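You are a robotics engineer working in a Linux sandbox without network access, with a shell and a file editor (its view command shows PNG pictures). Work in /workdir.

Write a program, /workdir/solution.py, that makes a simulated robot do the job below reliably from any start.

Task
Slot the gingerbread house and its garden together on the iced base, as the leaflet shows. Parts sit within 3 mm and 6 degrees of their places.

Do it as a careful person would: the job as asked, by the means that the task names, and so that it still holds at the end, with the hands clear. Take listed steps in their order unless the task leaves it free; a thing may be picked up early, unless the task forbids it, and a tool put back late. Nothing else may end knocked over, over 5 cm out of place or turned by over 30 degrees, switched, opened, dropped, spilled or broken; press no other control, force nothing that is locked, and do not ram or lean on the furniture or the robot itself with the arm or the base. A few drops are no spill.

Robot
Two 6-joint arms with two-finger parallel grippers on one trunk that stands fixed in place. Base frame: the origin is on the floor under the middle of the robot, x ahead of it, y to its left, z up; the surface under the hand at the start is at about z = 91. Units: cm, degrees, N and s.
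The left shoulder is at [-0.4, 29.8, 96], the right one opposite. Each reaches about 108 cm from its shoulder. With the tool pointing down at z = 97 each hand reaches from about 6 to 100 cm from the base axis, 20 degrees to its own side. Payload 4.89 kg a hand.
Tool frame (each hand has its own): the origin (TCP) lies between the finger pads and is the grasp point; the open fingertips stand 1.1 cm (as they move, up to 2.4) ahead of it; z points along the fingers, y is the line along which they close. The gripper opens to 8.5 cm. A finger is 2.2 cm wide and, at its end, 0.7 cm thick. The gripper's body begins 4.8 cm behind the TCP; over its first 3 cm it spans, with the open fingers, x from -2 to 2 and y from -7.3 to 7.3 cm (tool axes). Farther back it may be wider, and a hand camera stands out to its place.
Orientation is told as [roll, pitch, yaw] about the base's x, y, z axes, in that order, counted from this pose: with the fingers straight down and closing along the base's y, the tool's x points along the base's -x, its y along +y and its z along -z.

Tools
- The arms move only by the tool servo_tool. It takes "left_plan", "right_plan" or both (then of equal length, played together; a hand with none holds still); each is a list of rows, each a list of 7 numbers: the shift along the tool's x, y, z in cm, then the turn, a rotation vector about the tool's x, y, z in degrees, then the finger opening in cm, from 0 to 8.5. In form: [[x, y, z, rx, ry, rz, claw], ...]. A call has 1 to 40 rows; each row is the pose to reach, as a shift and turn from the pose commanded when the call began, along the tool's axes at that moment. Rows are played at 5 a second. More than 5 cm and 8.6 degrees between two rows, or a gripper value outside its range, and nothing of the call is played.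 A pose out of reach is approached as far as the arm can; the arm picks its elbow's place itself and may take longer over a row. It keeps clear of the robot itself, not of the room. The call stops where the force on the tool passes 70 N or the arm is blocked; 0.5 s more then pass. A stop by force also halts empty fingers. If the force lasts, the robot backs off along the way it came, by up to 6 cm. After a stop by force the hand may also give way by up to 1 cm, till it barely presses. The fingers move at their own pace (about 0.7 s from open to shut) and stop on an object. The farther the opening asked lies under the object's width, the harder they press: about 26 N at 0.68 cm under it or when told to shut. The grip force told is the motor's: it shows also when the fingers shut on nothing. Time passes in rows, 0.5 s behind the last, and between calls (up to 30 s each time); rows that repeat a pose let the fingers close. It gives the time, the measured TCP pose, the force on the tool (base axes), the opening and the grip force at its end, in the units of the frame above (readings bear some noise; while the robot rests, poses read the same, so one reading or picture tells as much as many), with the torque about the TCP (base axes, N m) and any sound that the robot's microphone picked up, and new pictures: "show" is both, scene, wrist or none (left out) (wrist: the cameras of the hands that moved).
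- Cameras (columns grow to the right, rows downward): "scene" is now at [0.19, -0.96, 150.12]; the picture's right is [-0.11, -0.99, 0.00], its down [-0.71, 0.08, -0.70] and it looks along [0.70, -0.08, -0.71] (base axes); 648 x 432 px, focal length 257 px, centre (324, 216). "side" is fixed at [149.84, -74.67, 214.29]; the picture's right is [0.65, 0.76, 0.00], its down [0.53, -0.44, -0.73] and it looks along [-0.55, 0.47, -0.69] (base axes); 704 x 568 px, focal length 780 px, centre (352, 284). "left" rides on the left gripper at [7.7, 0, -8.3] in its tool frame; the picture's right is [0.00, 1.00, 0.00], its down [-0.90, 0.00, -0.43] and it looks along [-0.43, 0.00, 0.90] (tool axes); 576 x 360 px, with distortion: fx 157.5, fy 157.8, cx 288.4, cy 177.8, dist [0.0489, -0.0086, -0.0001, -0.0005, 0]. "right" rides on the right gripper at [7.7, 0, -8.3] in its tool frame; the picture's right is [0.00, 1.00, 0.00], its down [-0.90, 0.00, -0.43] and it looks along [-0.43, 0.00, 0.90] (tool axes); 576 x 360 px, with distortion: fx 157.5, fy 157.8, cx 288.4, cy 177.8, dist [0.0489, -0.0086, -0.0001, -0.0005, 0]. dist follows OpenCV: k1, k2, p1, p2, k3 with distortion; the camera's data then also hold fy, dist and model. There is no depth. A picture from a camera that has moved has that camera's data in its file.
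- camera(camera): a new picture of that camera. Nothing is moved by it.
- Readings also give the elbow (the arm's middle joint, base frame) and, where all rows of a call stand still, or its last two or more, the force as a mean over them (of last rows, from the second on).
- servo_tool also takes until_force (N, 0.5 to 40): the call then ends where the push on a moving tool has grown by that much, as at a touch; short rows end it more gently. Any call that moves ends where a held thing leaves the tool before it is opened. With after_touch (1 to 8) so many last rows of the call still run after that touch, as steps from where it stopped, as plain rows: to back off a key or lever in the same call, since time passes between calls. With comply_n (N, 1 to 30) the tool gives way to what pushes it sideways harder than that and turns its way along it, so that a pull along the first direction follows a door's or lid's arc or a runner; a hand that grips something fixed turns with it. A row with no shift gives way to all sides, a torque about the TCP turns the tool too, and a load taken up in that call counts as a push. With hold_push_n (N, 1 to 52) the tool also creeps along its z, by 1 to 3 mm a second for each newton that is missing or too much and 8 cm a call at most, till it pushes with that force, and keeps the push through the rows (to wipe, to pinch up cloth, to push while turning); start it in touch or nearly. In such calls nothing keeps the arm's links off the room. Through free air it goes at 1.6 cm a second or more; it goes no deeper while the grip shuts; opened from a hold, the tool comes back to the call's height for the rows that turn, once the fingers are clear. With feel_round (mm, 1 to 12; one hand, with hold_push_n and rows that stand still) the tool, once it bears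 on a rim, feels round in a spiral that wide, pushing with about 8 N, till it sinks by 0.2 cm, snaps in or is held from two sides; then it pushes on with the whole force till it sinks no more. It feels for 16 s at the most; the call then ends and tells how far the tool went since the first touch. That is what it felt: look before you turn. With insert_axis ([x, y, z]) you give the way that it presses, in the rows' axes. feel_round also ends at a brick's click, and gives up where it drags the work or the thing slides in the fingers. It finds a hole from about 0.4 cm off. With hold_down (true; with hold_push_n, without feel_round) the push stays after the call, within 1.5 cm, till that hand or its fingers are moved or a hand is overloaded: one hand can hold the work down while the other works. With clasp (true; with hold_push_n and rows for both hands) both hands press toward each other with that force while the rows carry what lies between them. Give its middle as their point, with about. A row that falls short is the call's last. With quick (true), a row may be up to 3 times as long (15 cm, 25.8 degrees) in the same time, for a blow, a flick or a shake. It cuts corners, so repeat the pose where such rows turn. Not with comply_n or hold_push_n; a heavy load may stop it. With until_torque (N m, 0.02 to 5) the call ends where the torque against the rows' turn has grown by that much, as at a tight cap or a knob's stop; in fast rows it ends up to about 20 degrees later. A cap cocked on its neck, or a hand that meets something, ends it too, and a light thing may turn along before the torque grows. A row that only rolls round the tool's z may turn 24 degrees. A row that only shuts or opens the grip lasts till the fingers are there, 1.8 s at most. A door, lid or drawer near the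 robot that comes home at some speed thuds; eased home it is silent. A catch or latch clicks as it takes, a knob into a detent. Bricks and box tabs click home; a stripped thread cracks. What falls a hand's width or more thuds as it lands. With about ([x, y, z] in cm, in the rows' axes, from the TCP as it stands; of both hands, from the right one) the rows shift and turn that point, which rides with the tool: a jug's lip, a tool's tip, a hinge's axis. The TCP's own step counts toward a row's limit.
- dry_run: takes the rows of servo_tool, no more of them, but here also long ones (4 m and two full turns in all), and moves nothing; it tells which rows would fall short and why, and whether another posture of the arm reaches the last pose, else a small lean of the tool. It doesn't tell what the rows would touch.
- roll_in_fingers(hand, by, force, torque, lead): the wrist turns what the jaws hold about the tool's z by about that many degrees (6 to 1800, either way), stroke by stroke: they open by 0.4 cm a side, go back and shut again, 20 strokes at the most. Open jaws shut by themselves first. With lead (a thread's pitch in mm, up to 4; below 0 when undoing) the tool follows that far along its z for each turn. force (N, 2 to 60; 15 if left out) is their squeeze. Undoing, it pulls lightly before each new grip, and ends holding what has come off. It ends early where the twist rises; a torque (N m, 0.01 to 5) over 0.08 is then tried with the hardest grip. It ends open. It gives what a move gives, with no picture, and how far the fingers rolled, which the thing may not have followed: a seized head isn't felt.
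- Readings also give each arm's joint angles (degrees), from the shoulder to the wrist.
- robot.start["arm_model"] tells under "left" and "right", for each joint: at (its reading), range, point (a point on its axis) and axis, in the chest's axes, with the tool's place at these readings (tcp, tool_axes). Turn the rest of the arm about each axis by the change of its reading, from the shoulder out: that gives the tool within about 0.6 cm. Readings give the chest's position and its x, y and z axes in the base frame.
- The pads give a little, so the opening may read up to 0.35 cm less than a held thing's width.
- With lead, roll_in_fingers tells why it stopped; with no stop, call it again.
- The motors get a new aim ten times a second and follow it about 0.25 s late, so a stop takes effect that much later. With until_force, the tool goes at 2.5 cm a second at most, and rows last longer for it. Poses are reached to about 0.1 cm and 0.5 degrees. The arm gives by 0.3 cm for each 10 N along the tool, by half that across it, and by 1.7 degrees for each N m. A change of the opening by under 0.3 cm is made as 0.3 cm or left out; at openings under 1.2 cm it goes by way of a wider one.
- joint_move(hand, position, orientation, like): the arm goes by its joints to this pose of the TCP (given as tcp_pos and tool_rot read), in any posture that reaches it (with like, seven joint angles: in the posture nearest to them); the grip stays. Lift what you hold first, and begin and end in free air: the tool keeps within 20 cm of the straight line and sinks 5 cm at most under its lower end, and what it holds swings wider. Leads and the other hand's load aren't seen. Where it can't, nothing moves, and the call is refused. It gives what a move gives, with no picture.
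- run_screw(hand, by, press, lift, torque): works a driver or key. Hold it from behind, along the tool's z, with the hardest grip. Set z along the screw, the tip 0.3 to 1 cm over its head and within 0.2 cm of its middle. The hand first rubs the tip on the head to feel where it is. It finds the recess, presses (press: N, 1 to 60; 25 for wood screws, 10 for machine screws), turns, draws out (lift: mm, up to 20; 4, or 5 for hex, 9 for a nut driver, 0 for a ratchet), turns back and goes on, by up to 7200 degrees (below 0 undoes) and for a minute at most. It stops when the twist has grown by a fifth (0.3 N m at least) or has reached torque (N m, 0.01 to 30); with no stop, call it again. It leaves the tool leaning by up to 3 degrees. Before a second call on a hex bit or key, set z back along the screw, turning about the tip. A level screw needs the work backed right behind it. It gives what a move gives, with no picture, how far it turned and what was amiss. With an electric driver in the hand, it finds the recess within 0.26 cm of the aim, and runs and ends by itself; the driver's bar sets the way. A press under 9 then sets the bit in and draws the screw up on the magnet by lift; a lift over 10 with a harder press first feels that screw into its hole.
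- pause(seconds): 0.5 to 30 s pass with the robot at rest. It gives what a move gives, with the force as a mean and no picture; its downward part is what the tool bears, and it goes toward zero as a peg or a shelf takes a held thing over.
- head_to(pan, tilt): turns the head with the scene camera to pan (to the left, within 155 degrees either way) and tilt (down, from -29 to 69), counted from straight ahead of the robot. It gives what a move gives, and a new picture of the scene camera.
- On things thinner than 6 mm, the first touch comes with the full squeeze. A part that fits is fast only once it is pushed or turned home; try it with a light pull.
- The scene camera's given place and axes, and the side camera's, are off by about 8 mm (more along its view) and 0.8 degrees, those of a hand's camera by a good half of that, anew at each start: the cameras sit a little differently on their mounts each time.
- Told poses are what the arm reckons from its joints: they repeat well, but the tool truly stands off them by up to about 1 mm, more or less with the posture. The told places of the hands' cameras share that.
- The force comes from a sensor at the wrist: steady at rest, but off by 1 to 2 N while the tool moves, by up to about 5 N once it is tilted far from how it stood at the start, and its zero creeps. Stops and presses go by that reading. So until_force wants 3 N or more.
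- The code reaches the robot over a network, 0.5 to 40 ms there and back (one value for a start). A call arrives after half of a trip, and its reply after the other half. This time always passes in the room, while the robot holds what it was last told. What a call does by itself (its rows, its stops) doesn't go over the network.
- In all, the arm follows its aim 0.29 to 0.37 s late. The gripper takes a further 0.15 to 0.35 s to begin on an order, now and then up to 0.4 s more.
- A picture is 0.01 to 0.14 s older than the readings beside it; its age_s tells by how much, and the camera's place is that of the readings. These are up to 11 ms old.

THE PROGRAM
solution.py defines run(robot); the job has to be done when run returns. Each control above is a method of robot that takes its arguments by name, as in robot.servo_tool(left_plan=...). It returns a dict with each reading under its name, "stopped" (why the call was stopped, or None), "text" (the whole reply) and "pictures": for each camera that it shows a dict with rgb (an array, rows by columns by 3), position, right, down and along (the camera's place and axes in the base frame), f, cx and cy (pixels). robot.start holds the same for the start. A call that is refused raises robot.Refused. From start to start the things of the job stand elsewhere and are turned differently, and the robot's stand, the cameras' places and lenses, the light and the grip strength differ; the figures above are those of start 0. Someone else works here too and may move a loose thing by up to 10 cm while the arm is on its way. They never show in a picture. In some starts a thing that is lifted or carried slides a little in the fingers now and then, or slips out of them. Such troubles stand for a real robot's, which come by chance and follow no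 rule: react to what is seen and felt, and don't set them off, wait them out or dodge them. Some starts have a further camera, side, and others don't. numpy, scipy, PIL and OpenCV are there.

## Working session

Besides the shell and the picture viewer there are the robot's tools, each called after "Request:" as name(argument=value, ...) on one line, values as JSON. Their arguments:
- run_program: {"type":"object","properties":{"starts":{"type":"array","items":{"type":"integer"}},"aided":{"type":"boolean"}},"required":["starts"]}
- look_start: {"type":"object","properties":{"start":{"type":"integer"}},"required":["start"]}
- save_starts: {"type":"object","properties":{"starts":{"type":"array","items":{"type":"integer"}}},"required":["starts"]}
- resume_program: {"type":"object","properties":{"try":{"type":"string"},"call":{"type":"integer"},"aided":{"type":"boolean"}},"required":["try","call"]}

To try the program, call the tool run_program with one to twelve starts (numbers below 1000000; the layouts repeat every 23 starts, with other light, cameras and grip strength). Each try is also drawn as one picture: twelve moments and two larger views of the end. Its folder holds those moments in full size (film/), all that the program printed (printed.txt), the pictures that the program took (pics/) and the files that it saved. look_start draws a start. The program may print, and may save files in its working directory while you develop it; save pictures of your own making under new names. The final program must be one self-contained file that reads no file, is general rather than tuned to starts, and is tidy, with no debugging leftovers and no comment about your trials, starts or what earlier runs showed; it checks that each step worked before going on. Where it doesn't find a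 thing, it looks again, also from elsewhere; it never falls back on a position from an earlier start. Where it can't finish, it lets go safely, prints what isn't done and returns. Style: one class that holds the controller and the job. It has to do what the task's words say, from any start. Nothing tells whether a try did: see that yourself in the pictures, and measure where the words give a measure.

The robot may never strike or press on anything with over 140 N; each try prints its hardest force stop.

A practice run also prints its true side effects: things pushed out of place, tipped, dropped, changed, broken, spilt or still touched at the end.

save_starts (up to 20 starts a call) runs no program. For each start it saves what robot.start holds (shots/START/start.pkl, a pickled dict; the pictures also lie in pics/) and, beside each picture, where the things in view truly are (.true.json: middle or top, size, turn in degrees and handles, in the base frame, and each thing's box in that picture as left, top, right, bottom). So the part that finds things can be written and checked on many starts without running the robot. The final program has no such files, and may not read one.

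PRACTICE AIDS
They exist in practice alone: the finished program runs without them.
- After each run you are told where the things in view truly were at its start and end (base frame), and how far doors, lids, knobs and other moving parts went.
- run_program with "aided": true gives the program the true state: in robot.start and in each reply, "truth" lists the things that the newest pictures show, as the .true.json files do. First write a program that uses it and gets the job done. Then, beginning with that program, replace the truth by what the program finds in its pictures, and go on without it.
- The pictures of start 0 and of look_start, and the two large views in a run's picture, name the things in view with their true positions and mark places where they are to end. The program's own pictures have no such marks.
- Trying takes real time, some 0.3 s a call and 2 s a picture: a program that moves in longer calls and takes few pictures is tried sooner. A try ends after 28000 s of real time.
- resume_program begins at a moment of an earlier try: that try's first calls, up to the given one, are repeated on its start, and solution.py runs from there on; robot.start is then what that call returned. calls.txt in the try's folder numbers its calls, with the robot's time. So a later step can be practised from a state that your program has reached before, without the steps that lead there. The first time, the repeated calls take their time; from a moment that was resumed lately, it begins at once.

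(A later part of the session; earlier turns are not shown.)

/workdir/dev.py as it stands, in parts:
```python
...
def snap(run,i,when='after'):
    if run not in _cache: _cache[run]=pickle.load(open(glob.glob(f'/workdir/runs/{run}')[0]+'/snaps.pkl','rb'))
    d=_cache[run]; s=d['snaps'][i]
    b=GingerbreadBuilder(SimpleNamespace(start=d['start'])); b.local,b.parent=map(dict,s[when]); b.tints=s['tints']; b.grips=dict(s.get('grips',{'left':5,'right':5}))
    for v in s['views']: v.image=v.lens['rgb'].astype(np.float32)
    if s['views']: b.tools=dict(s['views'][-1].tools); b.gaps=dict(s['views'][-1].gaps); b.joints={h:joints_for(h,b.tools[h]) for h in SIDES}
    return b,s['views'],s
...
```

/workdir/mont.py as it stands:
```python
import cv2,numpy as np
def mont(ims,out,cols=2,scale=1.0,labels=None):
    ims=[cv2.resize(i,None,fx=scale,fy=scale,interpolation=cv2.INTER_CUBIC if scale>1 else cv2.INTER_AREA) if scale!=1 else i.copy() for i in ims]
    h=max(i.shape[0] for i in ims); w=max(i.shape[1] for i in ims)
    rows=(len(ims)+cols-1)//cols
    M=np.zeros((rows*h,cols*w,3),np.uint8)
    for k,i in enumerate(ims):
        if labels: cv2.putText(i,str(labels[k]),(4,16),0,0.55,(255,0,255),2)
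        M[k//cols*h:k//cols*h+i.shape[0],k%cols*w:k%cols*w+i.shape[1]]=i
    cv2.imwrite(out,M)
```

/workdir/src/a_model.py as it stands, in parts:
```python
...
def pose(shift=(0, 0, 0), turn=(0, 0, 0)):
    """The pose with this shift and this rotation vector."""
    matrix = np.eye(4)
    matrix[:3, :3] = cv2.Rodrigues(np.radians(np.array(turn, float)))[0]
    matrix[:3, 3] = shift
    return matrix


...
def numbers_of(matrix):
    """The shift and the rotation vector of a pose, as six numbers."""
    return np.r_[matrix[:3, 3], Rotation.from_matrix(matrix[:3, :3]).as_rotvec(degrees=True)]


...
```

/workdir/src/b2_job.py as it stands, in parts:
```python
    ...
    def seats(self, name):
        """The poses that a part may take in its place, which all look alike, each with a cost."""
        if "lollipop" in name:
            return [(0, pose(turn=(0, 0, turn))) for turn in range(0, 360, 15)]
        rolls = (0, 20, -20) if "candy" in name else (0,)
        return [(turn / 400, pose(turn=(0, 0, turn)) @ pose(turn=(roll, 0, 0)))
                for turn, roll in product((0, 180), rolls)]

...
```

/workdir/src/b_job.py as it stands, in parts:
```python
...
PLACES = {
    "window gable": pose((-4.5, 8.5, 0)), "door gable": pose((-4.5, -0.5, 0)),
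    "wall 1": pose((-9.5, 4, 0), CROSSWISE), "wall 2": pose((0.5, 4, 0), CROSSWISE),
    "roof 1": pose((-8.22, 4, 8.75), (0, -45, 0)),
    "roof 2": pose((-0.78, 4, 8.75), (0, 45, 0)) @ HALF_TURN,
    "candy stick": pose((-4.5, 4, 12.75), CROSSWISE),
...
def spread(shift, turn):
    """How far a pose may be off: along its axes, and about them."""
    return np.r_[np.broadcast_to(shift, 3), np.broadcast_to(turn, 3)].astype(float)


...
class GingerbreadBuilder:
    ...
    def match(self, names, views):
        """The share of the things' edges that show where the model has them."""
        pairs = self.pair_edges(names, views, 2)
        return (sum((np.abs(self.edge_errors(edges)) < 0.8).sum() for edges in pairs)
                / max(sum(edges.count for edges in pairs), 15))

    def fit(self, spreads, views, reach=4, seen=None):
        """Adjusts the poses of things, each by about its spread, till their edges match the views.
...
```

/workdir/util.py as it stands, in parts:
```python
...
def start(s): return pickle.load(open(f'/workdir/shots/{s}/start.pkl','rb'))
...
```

View /workdir/pics/a.png

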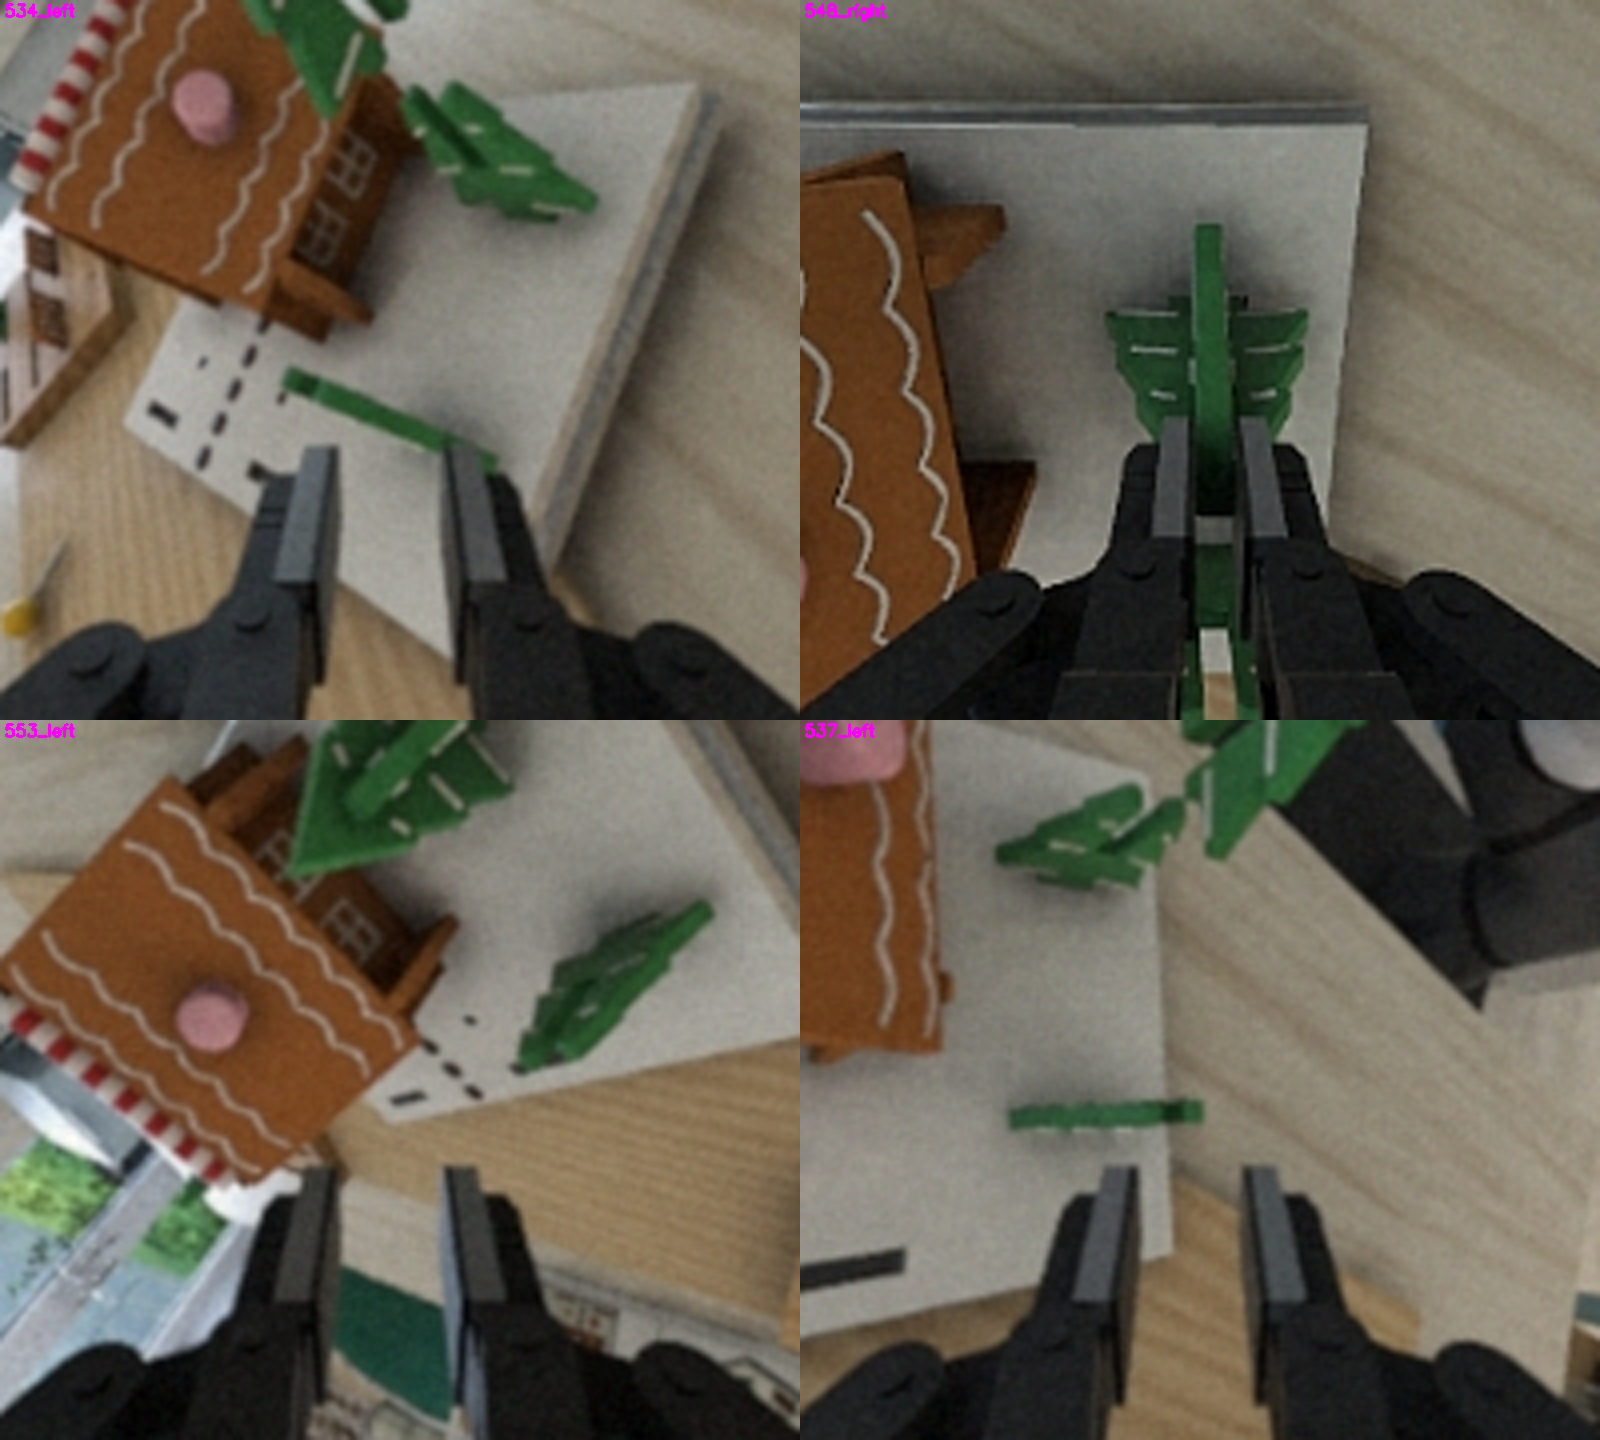

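```bash
cd /workdir && cat runs/019_start14/pics/534_left.json | head -c 900; echo; ls runs/019_start14/pics | awk -F_ '$1>=560 && $1<=640' | grep png | tr '\n' ' '; grep -n "^53[0-9] " runs/019_start14/log.txt | cut -c1-150
```

```text
{"position": [36.11, 23.3, 114.5], "right": [-0.6742, 0.4223, -0.6059], "down": [0.7003, 0.6259, -0.3431], "along": [0.2343, -0.6557, -0.7177], "f": 157.5, "cx": 288.4, "cy": 177.8, "fy": 157.8, "dist": [0.0489, -0.0086, -0.0001, -0.0005, 0], "model": "radial", "age_s": 0.033}
560_left.png 564_right.png 566_right.png 568_right.png 571_right.png 577_left.png 579_left.png 580_right.png 583_left.png 584_right.png 595_left.png 596_right.png 599_left.png 600_right.png 610_left.png 611_right.png 614_left.png 615_right.png 623_left.png 624_right.png 627_left.png 628_right.png 636_left.png 637_right.png 640_left.png 194:530 1836.8     STOP stopped in row 27 (right hand): touch; the commanded pose now lies on the row's line, as far along as the tool got
195:531 1838.5     STOP stopped in row 6 (right hand): touch; the commanded pose now lies on the row's line, as far along as the tool got
196:532 1839.7    lower right pointed tree half 2 height 3.72 F [-0.34  0.54  0.6 ] grip 10.5 
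197:538 1851.9     recognise_base#101 True mid [43.47 -0.69 93.34] yaw 118.9 tilt 0.9 [0.96, 0.97] 
198:538 1851.9    measure_held#102 right pointed tree half 2 True slip [ 0.01  0.   -0.11 -0.04  0.87  0.01] [0.26, 0.83] 
```

```bash
cd /workdir && cat > t10.py <<'E'
from dev import *
ims=[];lab=[]
run=sys.argv[1]; h=int(sys.argv[2])
for f in sys.argv[3:]:
    im=cv2.imread(f'runs/{run}/pics/{f}.png')
    ims.append(cv2.resize(im[180-h:180+h,288-h:288+h],None,fx=380/h,fy=380/h,interpolation=cv2.INTER_CUBIC)); lab.append(f)
mont(ims,'pics/a.png',2,1,lab)
E
python3 t10.py 019_start14 80 595_left 596_right 610_left 611_right
```

```text
(no output)
```

View /workdir/pics/a.png

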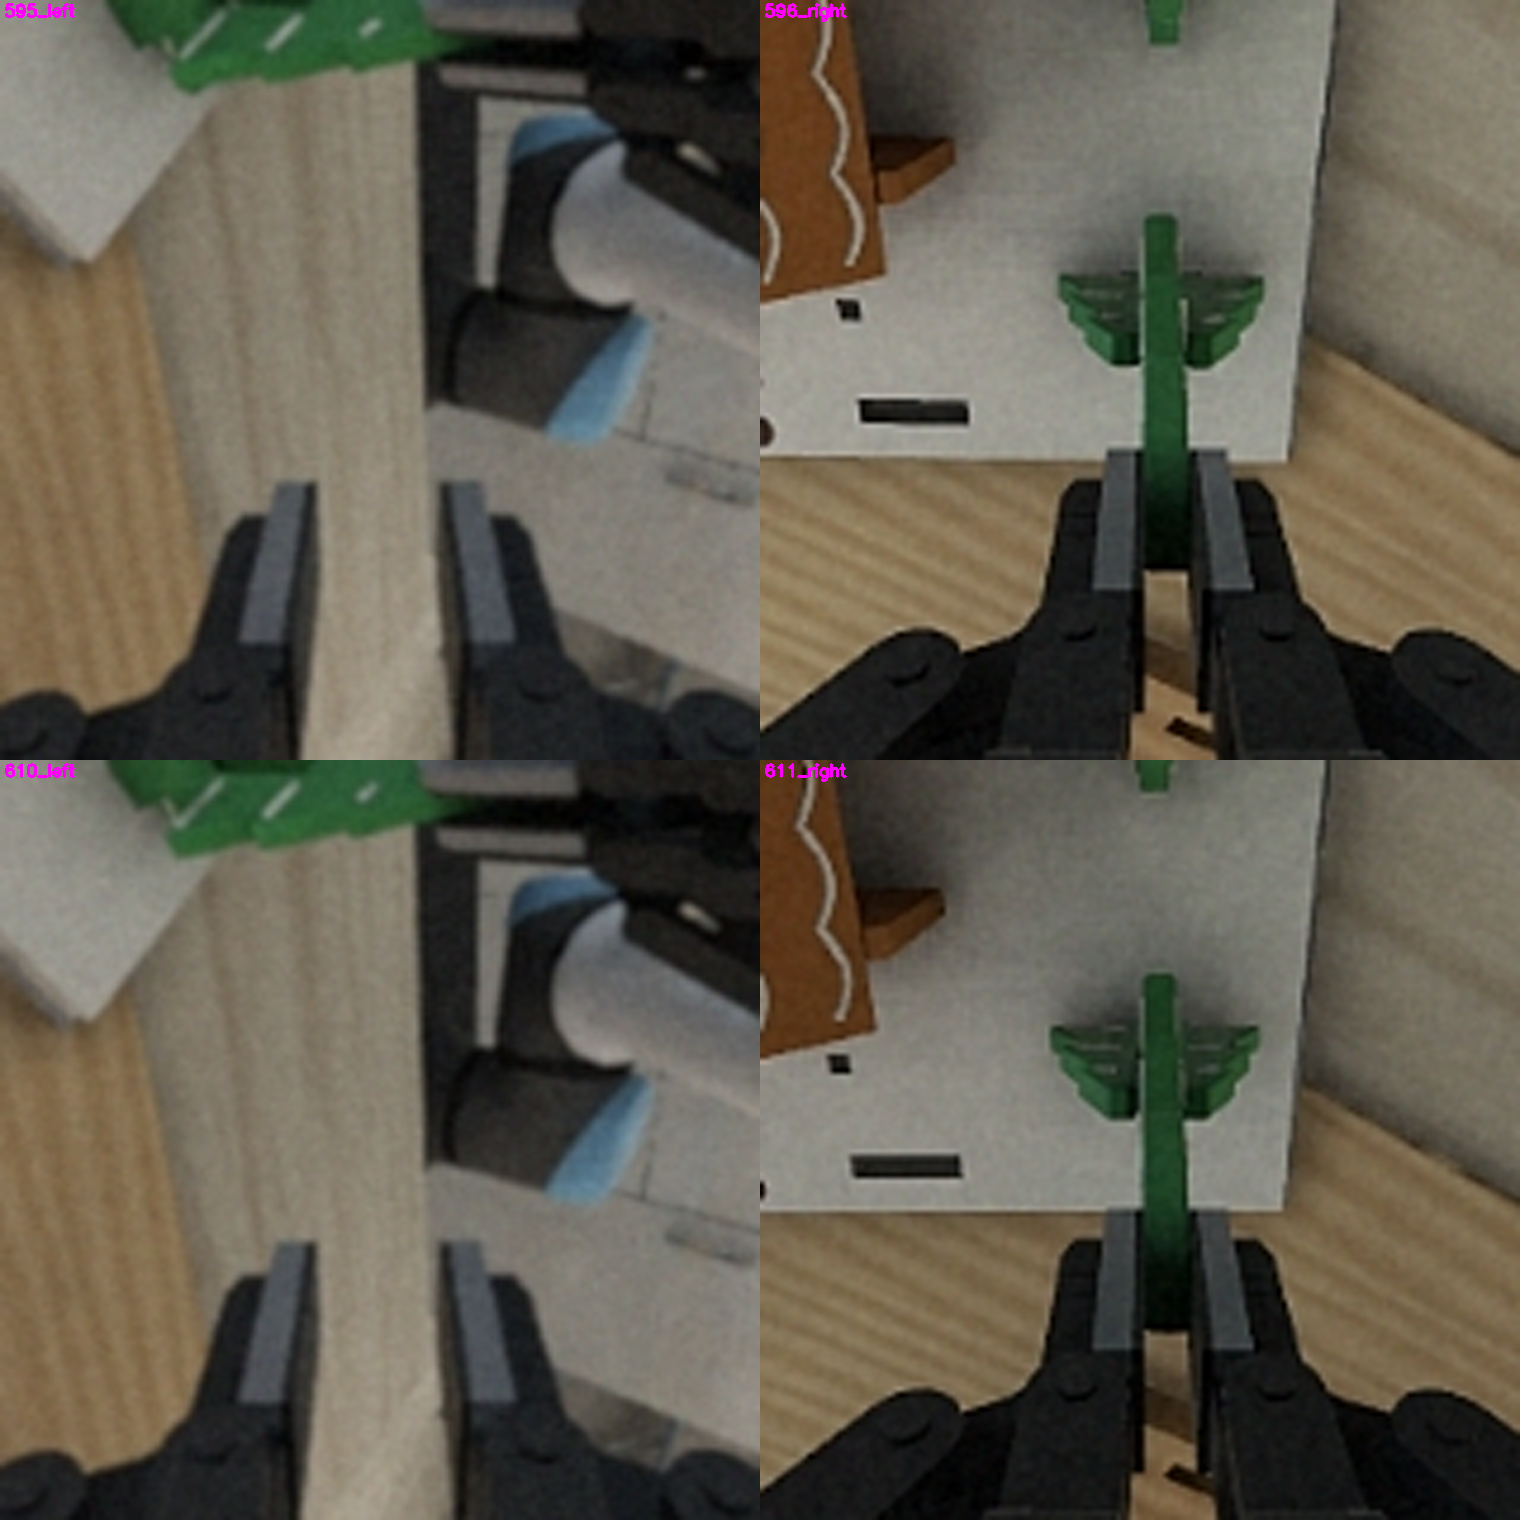

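```bash
cd /workdir && cat > t11.py <<'E'
from dev import *
ims=[];lab=[]
run=sys.argv[1]; x,y,h=map(int,sys.argv[2:5])
for f in sys.argv[5:]:
    im=cv2.imread(f'runs/{run}/pics/{f}.png'); im=cv2.copyMakeBorder(im,h,h,h,h,0)
    ims.append(cv2.resize(im[y:y+2*h,x:x+2*h],None,fx=380/h,fy=380/h,interpolation=cv2.INTER_CUBIC)); lab.append(f)
mont(ims,'pics/a.png',2,1,lab)
E
python3 t11.py 019_start14 240 80 70 595_left 610_left
```

```text
(no output)
```

View /workdir/pics/a.png

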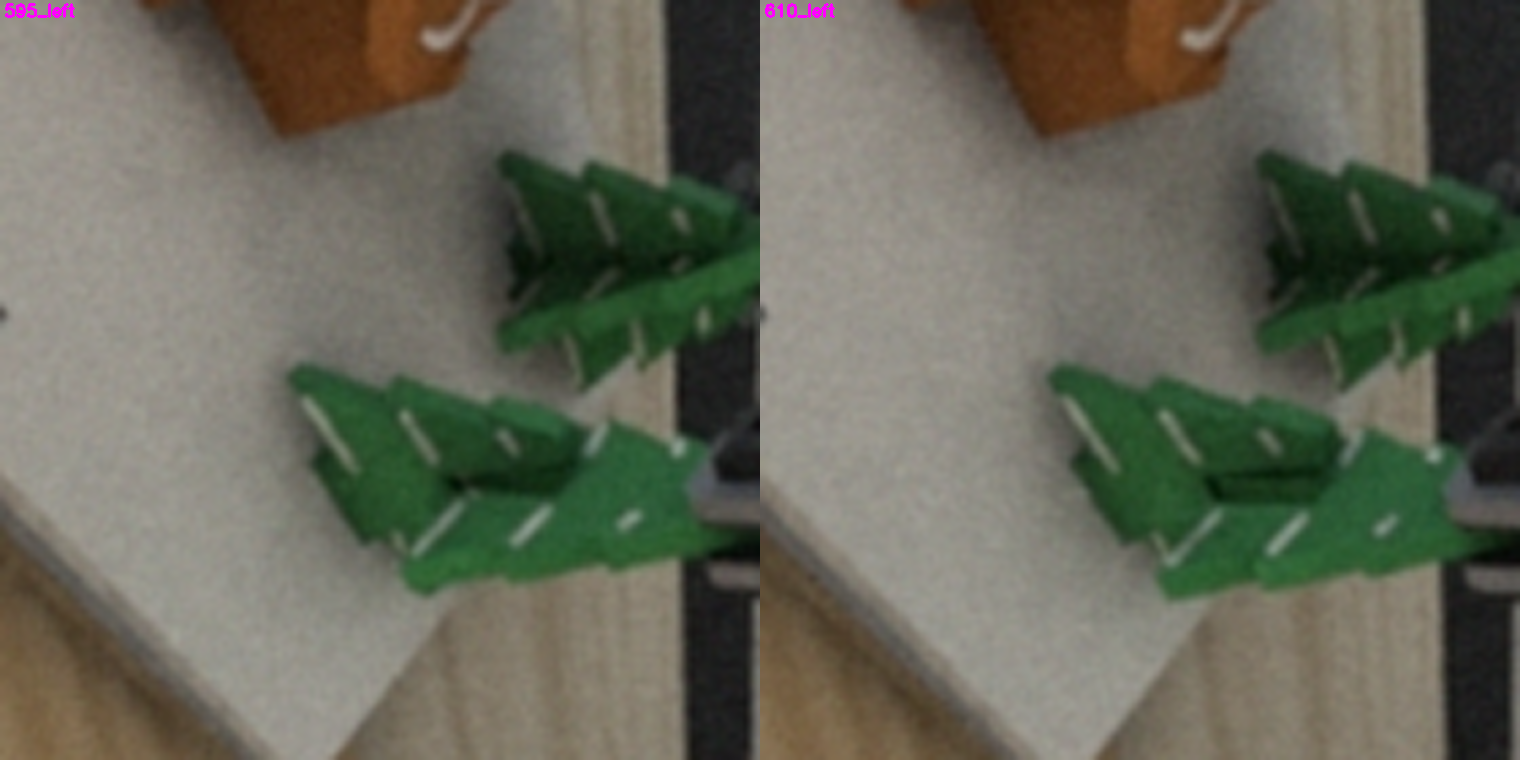

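```bash
cd /workdir && for r in 019_start14 019_start20; do grep "recognise_base" runs/$r/log.txt | awk 'NR%4==1' | sed 's/  */ /g' | cut -c1-120 | head -24; echo; done
```

```text
 6 18.2 recognise_base#4 True mid [43.78 -0.7 93.67] yaw 118.8 tilt 0.2 [1.0] 
146 467.2 recognise_base#29 True mid [43.5 -0.6 93.4] yaw 118.8 tilt 0.2 [0.98, 0.98, 1.0] 
202 670.8 recognise_base#39 True mid [43.48 -0.56 93.34] yaw 118.8 tilt 0.2 [1.0, 0.99, 0.97] 
248 832.5 recognise_base#48 True mid [43.48 -0.62 93.37] yaw 118.8 tilt 0.3 [0.97, 0.97] 
304 1025.0 recognise_base#58 True mid [43.48 -0.54 93.34] yaw 118.7 tilt 0.2 [1.0, 0.93, 0.97] 
361 1228.7 recognise_base#69 True mid [43.49 -0.66 93.45] yaw 118.9 tilt 0.2 [1.0, 0.96, 1.0] 
402 1368.4 recognise_base#78 True mid [43.51 -0.6 93.43] yaw 118.9 tilt 0.1 [0.7, 0.97] 
458 1547.9 recognise_base#87 True mid [43.48 -0.68 93.4 ] yaw 119.1 tilt 0.1 [0.68, 0.98, 1.0] 
519 1800.8 recognise_base#97 True mid [43.5 -0.65 93.4 ] yaw 119.1 tilt 0.6 [0.95, 0.86, 0.96] 
565 1925.0 recognise_base#105 True mid [43.49 -0.67 93.35] yaw 118.9 tilt 0.7 [1.0, 0.99] 
644 2176.3 recognise_base#114 True mid [43.48 -0.67 93.38] yaw 118.8 tilt 0.6 [0.95, 1.0, 0.88] 
687 2294.7 recognise_base#122 True mid [43.49 -0.67 93.32] yaw 118.8 tilt 0.7 [1.0, 0.96] 
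764 2544.8 recognise_base#131 True mid [43.48 -0.65 93.37] yaw 118.7 tilt 0.5 [0.96, 1.0, 0.88] 
810 2667.4 recognise_base#139 True mid [43.48 -0.67 93.36] yaw 118.8 tilt 0.8 [1.0, 0.93] 
892 2935.8 recognise_base#148 True mid [43.46 -0.63 93.37] yaw 118.6 tilt 0.6 [0.94, 1.0, 0.83] 
939 3061.6 recognise_base#156 True mid [43.48 -0.65 93.38] yaw 118.7 tilt 1.0 [1.0, 0.84] 
1028 3354.1 recognise_base#165 True mid [43.47 -0.64 93.37] yaw 118.6 tilt 0.8 [0.92, 1.0, 0.85] 
1075 3479.8 recognise_base#173 True mid [43.49 -0.65 93.36] yaw 118.8 tilt 1.0 [1.0, 0.92] 

 6 16.4 recognise_base#3 True mid [51.77 18.94 93.29] yaw -14.9 tilt 0.4 [1.0] 
118 391.7 recognise_base#25 True mid [52. 19.31 93.38] yaw -14.8 tilt 0.2 [1.0, 1.0, 1.0] 
176 594.7 recognise_base#35 True mid [51.89 19.35 93.38] yaw -14.7 tilt 4.3 [1.0, 0.98, 1.0] 
217 748.9 recognise_base#44 True mid [51.82 19.33 93.42] yaw -14.6 tilt 4.3 [0.99, 1.0] 
275 953.4 recognise_base#54 True mid [51.89 19.32 93.43] yaw -14.7 tilt 4.6 [1.0, 1.0, 1.0] 
336 1169.2 recognise_base#65 True mid [51.86 19.33 93.38] yaw -14.7 tilt 4.4 [0.99, 0.99, 0.99] 
376 1303.5 recognise_base#74 True mid [51.89 19.27 93.36] yaw -14.6 tilt 4.2 [0.47, 1.0] 
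431 1485.6 recognise_base#83 True mid [51.79 19.31 93.36] yaw -14.8 tilt 4.0 [0.95, 1.0, 0.93] 
491 1712.6 recognise_base#93 True mid [51.81 19.35 93.37] yaw -14.8 tilt 4.2 [0.07, 0.0, 0.96] 
541 1850.4 recognise_base#101 True mid [51.78 19.39 93.35] yaw -14.8 tilt 4.2 [0.0, 0.95] 
626 2107.5 recognise_base#110 True mid [51.72 19.37 93.32] yaw -14.7 tilt 4.1 [0.07, 0.0, 0.93] 
665 2226.0 recognise_base#118 True mid [51.66 19.41 93.28] yaw -14.7 tilt 4.1 [0.0, 0.91] 
754 2502.0 recognise_base#127 True mid [51.62 19.39 93.32] yaw -14.5 tilt 4.0 [0.96, 0.99, 1.0] 
794 2623.2 recognise_base#135 True mid [51.57 19.34 93.33] yaw -14.5 tilt 4.1 [0.99, 0.99] 
882 2895.6 recognise_base#144 True mid [51.53 19.42 93.28] yaw -14.5 tilt 4.3 [0.0, 0.0, 0.94] 
928 3021.3 recognise_base#152 True mid [51.48 19.46 93.24] yaw -14.4 tilt 4.2 [0.0, 0.87] 
1016 3287.7 recognise_base#161 True mid [51.45 19.44 93.26] yaw -14.5 tilt 4.0 [0.97, 0.97, 0.99] 
1062 3416.9 recognise_base#169 True mid [51.4 19.39 93.27] yaw -14.6 tilt 4.1 [0.96, 1.0] 
```

```bash
cd /workdir && cat > solution.py <<'E'
import numpy as np
def run(robot):
    r=robot.servo_tool(right_plan=[[0,0,0,0,0,0,0.56]]*2, show="both")
    for t in r['truth']:
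        if any(k in t['name'] for k in ('tree','base')): print({k:v for k,v in t.items() if k not in('box','boxes')})
    print(r['right_tcp_pos'],r['right_tool_rot'],r['right_contact_force'])
E
```

```text
(no output)
```

Request:
resume_program(try="019_start14", call=531, aided=true)

```text
start 14: the program ran to its end; ended at 1840 s after 1 calls; force stops 0; side effects: ginger tree tip1 is still touched; picture: runs/020_start14/film.png
truly, at the start (base frame, cm): iced base middle [43.4, -0.6, 93.4], turned 119.0 degrees; window gable middle [73.3, 26.2, 99.1], turned -91.0 degrees; door gable middle [68.8, 26.4, 99.1], turned -91.0 degrees; gingerbread wall middle [64.3, 26.5, 95.5], turned -91.0 degrees; gingerbread roof middle [39.2, 29.3, 93.1], turned -109.0 degrees; gingerbread wall middle [59.8, 26.6, 95.5], turned -91.0 degrees; gingerbread roof middle [40.7, -30.2, 93.4], turned 105.0 degrees; candy stick middle [55.1, -28.3, 93.6], turned -1.0 degrees; lower tree half middle [68.6, -23.7, 96.9], turned -91.0 degrees; lower tree half middle [68.4, -33.7, 96.9], turned -91.0 degrees; pointed tree half middle [72.8, -23.8, 97.4], turned -91.0 degrees; pointed tree half middle [72.5, -33.7, 97.4], turned -92.0 degrees; gingerbread fence middle [64.4, -23.6, 94.8], turned -91.0 degrees; gingerbread fence middle [64.2, -33.6, 94.8], turned -91.0 degrees; red lollipop middle [75.3, -36.4, 93.8], turned 88.0 degrees; yellow lollipop middle [72.2, -4.9, 93.0], turned 129.0 degrees
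truly, at the end (base frame, cm): iced base middle [43.4, -0.6, 93.4], turned 119.0 degrees; window gable middle [38.2, -8.7, 100.0], turned 119.0 degrees; door gable middle [46.1, -4.4, 100.0], turned 119.0 degrees; gingerbread wall middle [39.7, -2.1, 97.6], turned -151.0 degrees; gingerbread roof middle [40.0, -2.6, 104.0], turned 119.0 degrees; gingerbread wall middle [44.5, -10.9, 97.6], turned -151.0 degrees; gingerbread roof middle [44.3, -10.4, 104.0], turned 119.0 degrees; candy stick middle [42.2, -6.5, 107.3], turned -61.0 degrees; lower tree half middle [34.1, 5.0, 97.7], turned 119.0 degrees; lower tree half middle [42.4, 9.6, 97.7], turned 119.0 degrees; pointed tree half middle [34.0, 5.0, 99.5], turned -151.0 degrees; pointed tree half middle [42.7, 9.9, 103.1], turned -151.0 degrees; gingerbread fence middle [64.4, -23.6, 94.8], turned -91.0 degrees; gingerbread fence middle [64.2, -33.6, 94.8], turned -91.0 degrees; red lollipop middle [75.3, -36.4, 93.8], turned 88.0 degrees; yellow lollipop middle [72.2, -4.9, 93.0], turned 129.0 degrees
{'name': 'iced base', 'centre': [43.4, -0.6, 93.4], 'size': [29.0, 23.0, 2.4], 'yaw': 119.0, 'tilt': 0, 'foot_top_z': [92.2, 94.6]}
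{'name': 'lower tree half', 'centre': [34.1, 5.0, 97.7], 'size': [6.4, 0.8, 8.7], 'yaw': 119.0, 'tilt': 0, 'foot_top_z': [93.4, 102.1]}
{'name': 'lower tree half', 'centre': [42.4, 9.6, 97.7], 'size': [6.4, 0.8, 8.7], 'yaw': 119.0, 'tilt': 7, 'foot_top_z': [93.4, 102.1]}
{'name': 'pointed tree half', 'centre': [34.0, 5.0, 99.5], 'size': [6.4, 0.8, 9.8], 'yaw': -151.0, 'tilt': 0, 'foot_top_z': [94.6, 104.4]}
{'name': 'pointed tree half', 'centre': [42.7, 9.9, 103.1], 'size': [6.4, 0.8, 9.8], 'yaw': -151.0, 'tilt': 2, 'foot_top_z': [98.1, 108.1]}
[42.84, 10.03, 108.24] [-1.1, 0.5, 29.3] [-0.4, 0.3, 2.2]
```

```bash
cd /workdir && cat > t12.py <<'E'
from dev import *
run=sys.argv[1]; n=sys.argv[2]
for i in map(int,sys.argv[3:]):
    b,V,S=snap(run,i)
    if n not in b.local or b.parent[n]!='base': continue
    seat=min((PLACES[n] @ s for _, s in b.seats(n)), key=lambda s: norm(s - b.local[n]))
    res=[]
    for lean in (-7,-3.5,0,3.5,7):
        b.local[n]=seat@pose((0,0,-.6),(lean,0,0))@pose((0,0,.6))
        res.append((b.match([n],V),lean,b.local[n]))
    b.local[n]=max(res,key=lambda r:r[0])[2]
    b.fit({n:spread((.05,.05,.03),(3,.2,.2))},V,2)
    print(i,S['what'],S['args'],V[-1].lens['call'],np.round([r[0] for r in res],2),numbers_of(inv(seat)@b.local[n]),round(b.match([n],V),2))
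E
python3 t12.py 019_start14 "lower tree half 2" 88 91 93 95 98 100 102; grep "recognise#\|measure_held#" runs/019_start20/log.txt | grep "tree" | sed 's/  */ /g' | cut -c1-130 | head -24
```

```text
88 recognise ['lower tree half 2'] 458 [0.17 0.23 0.55 0.46 0.3 ] [ 0.05 -0.07 -0.01 -0.01  0.01 -0.06] 0.81
91 measure_held ['right', 'pointed tree half 1'] 478 [0.02 0.08 0.95 0.12 0.04] [ 0.03 -0.01  0.01  0.25  0.05 -0.1 ] 0.95
93 measure_held ['right', 'pointed tree half 1'] 481 [0.04 0.21 0.91 0.14 0.07] [ 0.02  0.01  0.    0.02  0.03 -0.02] 0.91
95 recognise ['pointed tree half 1'] 499 [0.59 0.3  0.2  0.15 0.15] [ 0.09  0.04  0.   -6.84  0.1   0.05] 0.84
98 measure_held ['right', 'pointed tree half 2'] 519 [0.75 0.3  0.12 0.11 0.06] [ 0.01  0.06  0.02 -7.01 -0.1  -0.09] 0.72
100 measure_held ['right', 'pointed tree half 2'] 522 [0.69 0.32 0.18 0.16 0.13] [ 0.03  0.05  0.03 -6.93 -0.08 -0.05] 0.78
102 measure_held ['right', 'pointed tree half 2'] 538 [0.63 0.32 0.26 0.18 0.1 ] [-0.02  0.06  0.03 -7.25 -0.13 -0.06] 0.74
359 1242.0 recognise#71 lower tree half 1 True off rack [ 0.02 0. -0.02 0.03 0. -0.16] [0.43, 0.89, 0.81] 
373 1296.4 measure_held#73 left lower tree half 1 True slip [-0.02 0. 0.23 -0.02 1.27 0.01] [0.63, 0.61, 0.78] 
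376 1303.5 measure_held#75 left lower tree half 1 True slip [-0.05 0. 0.2 -0.02 1.5 0.01] [0.55, 0.77] 
394 1355.6 recognise#77 lower tree half 1 True off place [0. 0. 0. 0. 0. 0.] [0.78, 0.76, 0.75] 
401 1382.1 recognise#78 lower tree half 2 True off rack [ 0.01 0.04 -0.04 -0.05 -0.06 0.23] [0.3, 0.81, 0.8] 
413 1428.5 measure_held#80 right lower tree half 2 True slip [-0.02 0.01 -0.07 -0.04 -0.27 0.03] [0.56, 0.58, 0.78] 
416 1436.4 measure_held#82 right lower tree half 2 True slip [-0.04 0.01 -0.04 -0.03 -0.24 0.03] [0.53, 0.79] 
431 1485.6 recognise#84 lower tree half 2 True off place [ 0. -0.07 0.01 3.66 -0.35 0.2 ] [0.88, 0.86, 0.79] 
437 1502.4 recognise#85 pointed tree half 1 True off rack [ 0.03 0. 0.02 0.08 -0.04 -0. ] [0.72, 0.88, 0.81] 
451 1562.5 measure_held#87 left pointed tree half 1 True slip [-0.05 0. -0.01 -0.04 0.19 0.04] [0.64, 0.62, 0.79] (7s)
454 1573.5 measure_held#89 left pointed tree half 1 True slip [ 0.05 0. -0.09 -0.04 -0.39 0.04] [0.58, 0.78] 
470 1638.7 recognise#91 pointed tree half 1 True off place [0. 0. 0. 0. 0. 0.] [0.78, 0.63, 0.67] 
477 1664.4 recognise#92 pointed tree half 2 True off rack [-0.02 0.01 -0.03 0.03 -0.02 -0.01] [0.73, 0.93, 0.91] 
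491 1712.6 measure_held#94 right pointed tree half 2 True slip [ 0.11 0. -0.05 -0.07 -0.15 0.05] [0.6, 0.56, 0.67] (7s)
494 1723.5 measure_held#96 right pointed tree half 2 True slip [ 0.11 0. 0.04 -0.05 -0.09 0.04] [0.55, 0.65] 
510 1766.4 measure_held#98 right pointed tree half 2 True slip [ 0.04 -0. 0.04 -0.01 1.17 0.01] [0.51, 0.5] 
525 1807.4 measure_held#100 right pointed tree half 2 True slip [ 0.05 0. 0.03 -0.05 1.07 0.04] [0.59, 0.57] 
541 1850.4 measure_held#102 right pointed tree half 2 True slip [ 0.03 0. 0.02 -0.04 1.83 0.03] [0.56, 0.52] 
558 1894.1 measure_held#104 right pointed tree half 2 True slip [-0.06 0. 0.02 -0.04 3.78 0.03] [0.63, 0.62] 
570 1931.3 measure_held#106 right pointed tree half 2 True slip [-0.07 0. 0.02 -0.04 4.13 0.03] [0.57, 0.67] 
586 1972.7 measure_held#108 right pointed tree half 2 True slip [-0.11 0. 0. -0.01 4.88 0.01] [0.6, 0.57] 
613 2059.0 recognise#109 pointed tree half 2 True off rack [-0.01 -0.07 0.01 -0.18 -0.16 0.11] [0.67, 0.97, 0.86] 
626 2107.5 measure_held#111 right pointed tree half 2 True slip [ 0.02 0. -0.08 -0.07 -0.46 0.05] [0.47, 0.49, 0.68] (5s)
629 2116.7 measure_held#113 right pointed tree half 2 True slip [ 0.02 0. -0.05 -0.04 -0.12 0.03] [0.61, 0.5] 
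```

```bash
cd /workdir && for r in runs/01[5-9]*; do echo "$r"; grep -h "set_fingers.*ask\|pick " $r/log.txt 2>/dev/null | sed 's/  */ /g' | awk '/set_fingers/{s=s" "$6"/"$8"/"$10} / pick /{n=""; for(i=5;i<=NF&&$i!="True"&&$i!="False";i++) n=n substr($i,1,3); for(j=i;j<=NF;j++){ if($j=="lean") l=$(j+1); if($j=="grip") g=$(j+1)}; printf "%s:%s L%s%s>%s | ", substr($4,1,1), n, l, s, g; s=""} END{print ""}'; done
```

```text
runs/015_start12
l:wingab L0 0.61/0.76/5.3>5.6 | l:doogab L0 0.61/0.76/6.7>6.5 | l:wal1 L0 0.61/0.76/6.5>5.9 | l:wal2 L0 0.61/0.73/19.1>19.4 | l:roo1 L0 1.81/2.07/6.2>5.4 | l:roo2 L0 1.81/2.07/6.1>6.9 | l:cansti L0 1.01/1.15/3.0 0.96/1.15/6.2>5.9 | r:lowtrehal1 L0 0.61/0.76/20.2>20.1 | r:lowtrehal2 L0 0.61/0.81/4.2>3.8 | r:poitrehal1 L0 0.61/0.81/5.2>5.2 | r:poitrehal2 L0 0.61/0.81/6.5>6.3 | r:redlol L15 2.21/2.27/0.3 2.16/2.24/1.4 2.10/2.24/2.0>2.0 | 
runs/016_start12

runs/017_start12
l:wingab L0 0.61/0.76/5.1>5.6 | l:doogab L0 0.61/0.76/6.6>6.3 | l:wal1 L0 0.61/0.76/5.9>5.5 | l:wal2 L0 0.61/0.73/19.4>19.5 | l:roo1 L0 1.81/2.07/5.9>6.0 | l:roo2 L0 1.81/2.07/6.6>6.1 | l:cansti L0 1.01/1.15/3.4>3.5 | r:lowtrehal1 L0 0.61/0.76/19.8>19.9 | r:lowtrehal2 L0 0.61/0.81/5.0>4.4 | r:poitrehal1 L0 0.61/0.81/5.2>5.2 | r:poitrehal2 L0 0.61/0.81/6.5>6.1 | r:redlol L15 2.01/2.24/3.3>2.6 | l:yellol L0 2.01/2.24/2.7 1.96/2.21/4.4>4.3 | l:yellol L15 2.01/2.21/3.8>2.9 | l:fen1 L0 0.61/0.76/18.6>19.1 | r:fen2 L0 0.61/0.76/5.7>5.7 | 
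runs/017_start3
l:wingab L0 0.61/0.75/5.6>5.9 | l:doogab L0 0.61/0.75/9.5>9.6 | l:wal1 L0 0.61/0.68/27.7>27.4 | l:wal2 L0 0.61/0.75/6.0>5.9 | l:roo1 L8 1.81/2.05/8.2>8.2 | l:roo2 L15 1.81/2.08/8.1>8.0 | r:cansti L0 1.01/1.15/5.8>5.8 | r:lowtrehal1 L0 0.61/0.68/29.9>29.1 | r:lowtrehal1 L1 0.61/0.68/1.9 0.56/0.68/3.6>4.2 | r:lowtrehal1 L4 0.61/0.68/5.1>5.0 | r:lowtrehal1 L5 0.61/0.72/5.4>5.2 | r:lowtrehal1 L5 0.61/0.68/4.5>5.4 | 
runs/018_start12

runs/019_start14
l:wingab L0 0.56/0.75/8.0>8.4 | l:doogab L0 0.56/0.75/10.5>10.1 | l:wal1 L0 0.56/0.75/9.2>9.5 | l:wal2 L0 0.56/0.65/28.1>28.6 | r:roo1 L8 1.81/2.04/9.2>9.5 | l:roo2 L6 1.81/2.07/8.8>8.5 | r:cansti L0 0.96/1.16/5.9>6.0 | r:lowtrehal1 L0 0.56/0.82/11.5>11.3 | r:lowtrehal2 L0 0.56/0.82/9.8>10.3 | r:poitrehal1 L0 0.56/0.82/8.3>8.1 | r:poitrehal2 L0 0.56/0.82/10.4>10.1 | r:poitrehal2 L0 0.56/0.71/28.2>29.2 | r:poitrehal2 L0 0.56/0.68/32.1>32.6 | r:poitrehal2 L0 0.56/0.68/34.0>34.2 | r:poitrehal2 L0 0.56/0.65/36.0>35.3 | 
runs/019_start20
l:wingab L0 0.56/0.76/8.4>7.6 | l:doogab L0 0.56/0.76/6.7>7.1 | l:wal1 L0 0.56/0.76/6.3>6.2 | l:wal2 L0 0.56/0.76/6.9>7.3 | l:roo1 L11 1.81/2.05/9.0>9.3 | l:roo2 L13 1.81/2.09/9.1>8.4 | l:cansti L0 0.96/1.18/11.4>11.6 | l:lowtrehal1 L10 0.56/0.76/20.8>20.8 | r:lowtrehal2 L0 0.56/0.76/21.3>21.1 | l:poitrehal1 L20 0.56/0.76/20.3>20.8 | r:poitrehal2 L20 0.56/0.80/7.4>7.5 | r:poitrehal2 L20 0.56/0.80/7.0>7.4 | l:poitrehal2 L30 0.56/0.76/21.3>19.8 | r:poitrehal2 L20 0.56/0.80/7.2>6.7 | l:poitrehal2 L30 0.56/0.80/21.0>21.4 | 
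runs/019_start3
l:wingab L0 0.56/0.65/29.6>28.9 | l:doogab L0 0.56/0.75/7.1>6.9 | l:wal1 L0 0.56/0.75/8.6>9.0 | l:wal2 L0 0.56/0.75/5.0>4.9 | l:roo1 L8 1.81/2.05/7.2>8.1 | 
runs/019_start8
l:wingab L0 0.56/0.72/25.2>25.2 | l:doogab L0 0.56/0.76/7.3>7.9 | l:wal1 L0 0.56/0.76/7.7>7.8 | l:wal2 L0 0.56/0.68/22.7>23.4 | l:roo1 L6 1.81/2.07/8.7>8.0 | l:roo2 L1 1.81/2.03/8.4>8.4 | r:cansti L0 0.96/1.20/14.6>15.0 | l:lowtrehal1 L10 0.56/0.76/25.1>25.1 | l:lowtrehal2 L20 0.56/0.76/26.5>26.8 | r:lowtrehal2 L30 0.56/0.76/27.0>26.7 | l:poitrehal1 L20 0.56/0.76/25.5>25.6 | l:poitrehal1 L17 0.56/0.51/0.1 0.49/0.47/0.0 0.42/0.36/0.0>0.0 | l:poitrehal1 L14 0.56/0.76/6.5>7.4 | l:poitrehal1 L14 0.56/0.65/0.0 0.49/0.47/0.0 0.42/0.40/0.0>0.0 | 
```

```bash
cd /workdir && grep -n "set_fingers" runs/019_start8/log.txt | head -3; grep -n "set_fingers" runs/019_start14/log.txt | sed -n 4p;  cat > solution.py <<'E'
import numpy as np
def run(robot):
    def go(ops):
        r=robot.servo_tool(left_plan=[[0,0,0,0,0,0,o] for o in ops]); return '%.2f/%.1f'%(r['left_finger_gap'],r['left_grip_force'])
    print(robot.start['left_finger_gap'])
    for name,seq in (('ramp',[[1.25]*5,[.93]*5,[.6]*8]),('ramp1',[[1.6,1.25,.93,.6,.6,.6,.6,.6,.6]]),('mid',[[1.25]*5,[.6]*8]),('d65',[[.66]*8]),('direct',[[.6]*8])):
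        out=[]
        for k in range(7):
            out.append('>'.join(go(s) for s in seq)); go([2.0]*5)
        print(name,' '.join(out))
E
```

```text
28: 95  318.1    set_fingers left ask 0.56 gap 0.72 grip 25.2 
44:133  454.1    set_fingers left ask 0.56 gap 0.76 grip 7.3 
61:168  584.0    set_fingers left ask 0.56 gap 0.76 grip 7.7 
76:238  801.9    set_fingers left ask 0.56 gap 0.65 grip 28.1 
```

Request:
resume_program(try="019_start8", call=94)

```text
start 8: the program ran to its end; ended at 520 s after 91 calls; force stops 0; side effects: none; picture: runs/021_start8/film.png
truly, at the start (base frame, cm): iced base middle [64.7, 15.5, 93.4], turned 87.0 degrees; window gable middle [73.2, 43.6, 99.1], turned -85.0 degrees; door gable middle [68.7, 43.2, 99.1], turned -85.0 degrees; gingerbread wall middle [64.2, 42.8, 95.5], turned -85.0 degrees; gingerbread roof middle [52.9, 40.3, 93.5], turned 7.0 degrees; gingerbread wall middle [59.7, 42.5, 95.5], turned -85.0 degrees; gingerbread roof middle [42.1, -3.6, 93.0], turned -154.0 degrees; candy stick middle [60.8, -12.6, 93.6], turned 5.0 degrees; lower tree half middle [73.8, -6.6, 96.9], turned -85.0 degrees; lower tree half middle [74.6, -16.5, 96.9], turned -85.0 degrees; pointed tree half middle [77.9, -6.2, 97.4], turned -85.0 degrees; pointed tree half middle [78.7, -16.2, 97.4], turned -85.0 degrees; gingerbread fence middle [69.6, -6.9, 94.8], turned -85.0 degrees; gingerbread fence middle [70.4, -16.9, 94.8], turned -85.0 degrees; red lollipop middle [78.5, -24.5, 94.2], turned 119.0 degrees; yellow lollipop middle [48.1, 9.6, 93.0], turned 32.0 degrees
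truly, at the end (base frame, cm): iced base middle [64.7, 15.5, 93.4], turned 87.0 degrees; window gable middle [73.5, 43.6, 99.1], turned -85.0 degrees; door gable middle [68.7, 43.2, 99.1], turned -85.0 degrees; gingerbread wall middle [64.2, 42.8, 95.5], turned -85.0 degrees; gingerbread roof middle [52.9, 40.3, 93.5], turned 7.0 degrees; gingerbread wall middle [59.7, 42.5, 95.5], turned -85.0 degrees; gingerbread roof middle [42.1, -3.6, 93.0], turned -154.0 degrees; candy stick middle [60.8, -12.6, 93.6], turned 5.0 degrees; lower tree half middle [73.8, -6.6, 96.9], turned -85.0 degrees; lower tree half middle [74.6, -16.5, 96.9], turned -85.0 degrees; pointed tree half middle [77.9, -6.2, 97.4], turned -85.0 degrees; pointed tree half middle [78.7, -16.2, 97.4], turned -85.0 degrees; gingerbread fence middle [69.6, -6.9, 94.8], turned -85.0 degrees; gingerbread fence middle [70.4, -16.9, 94.8], turned -85.0 degrees; red lollipop middle [78.5, -24.5, 94.2], turned 119.0 degrees; yellow lollipop middle [48.1, 9.6, 93.0], turned 32.0 degrees
1.99
ramp 1.20/0.1>0.87/0.0>0.76/5.3 1.23/0.1>0.91/0.1>0.72/24.6 1.27/0.1>0.91/0.0>0.72/7.1 1.20/0.0>0.84/0.1>0.72/6.9 1.23/0.1>0.84/0.1>0.72/26.2 1.23/0.1>0.91/0.0>0.72/6.0 1.20/0.1>0.84/0.1>0.72/5.8
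ramp1 0.68/26.9 0.72/5.4 0.68/26.7 0.72/5.5 0.68/27.3 0.72/5.8 0.68/27.0
mid 1.23/0.0>0.68/26.7 1.23/0.1>0.68/27.0 1.23/0.1>0.68/27.5 1.23/0.0>0.68/26.9 1.23/0.1>0.68/27.0 1.23/0.1>0.68/26.9 1.23/0.1>0.68/26.5
d65 0.72/1.1 0.72/2.1 0.72/2.5 0.72/2.0 0.72/2.5 0.72/2.4 0.72/2.4
direct 0.68/26.8 0.68/27.0 0.68/26.5 0.68/26.7 0.68/26.5 0.68/26.7 0.68/26.9
```

```bash
cd /workdir && cat > solution.py <<'E'
import numpy as np
def run(robot):
    def go(ops):
        r=robot.servo_tool(left_plan=[[0,0,0,0,0,0,o] for o in ops]); return r['left_finger_gap'],r['left_grip_force']
    for ask in (.72,.70,.68,.66,.65,.64,.62,.60):
        out=[]
        for k in range(9):
            out.append('%.2f/%.1f'%go([ask]*6)); go([2.0]*5)
        print(ask,' '.join(out))
E
```

```text
(no output)
```

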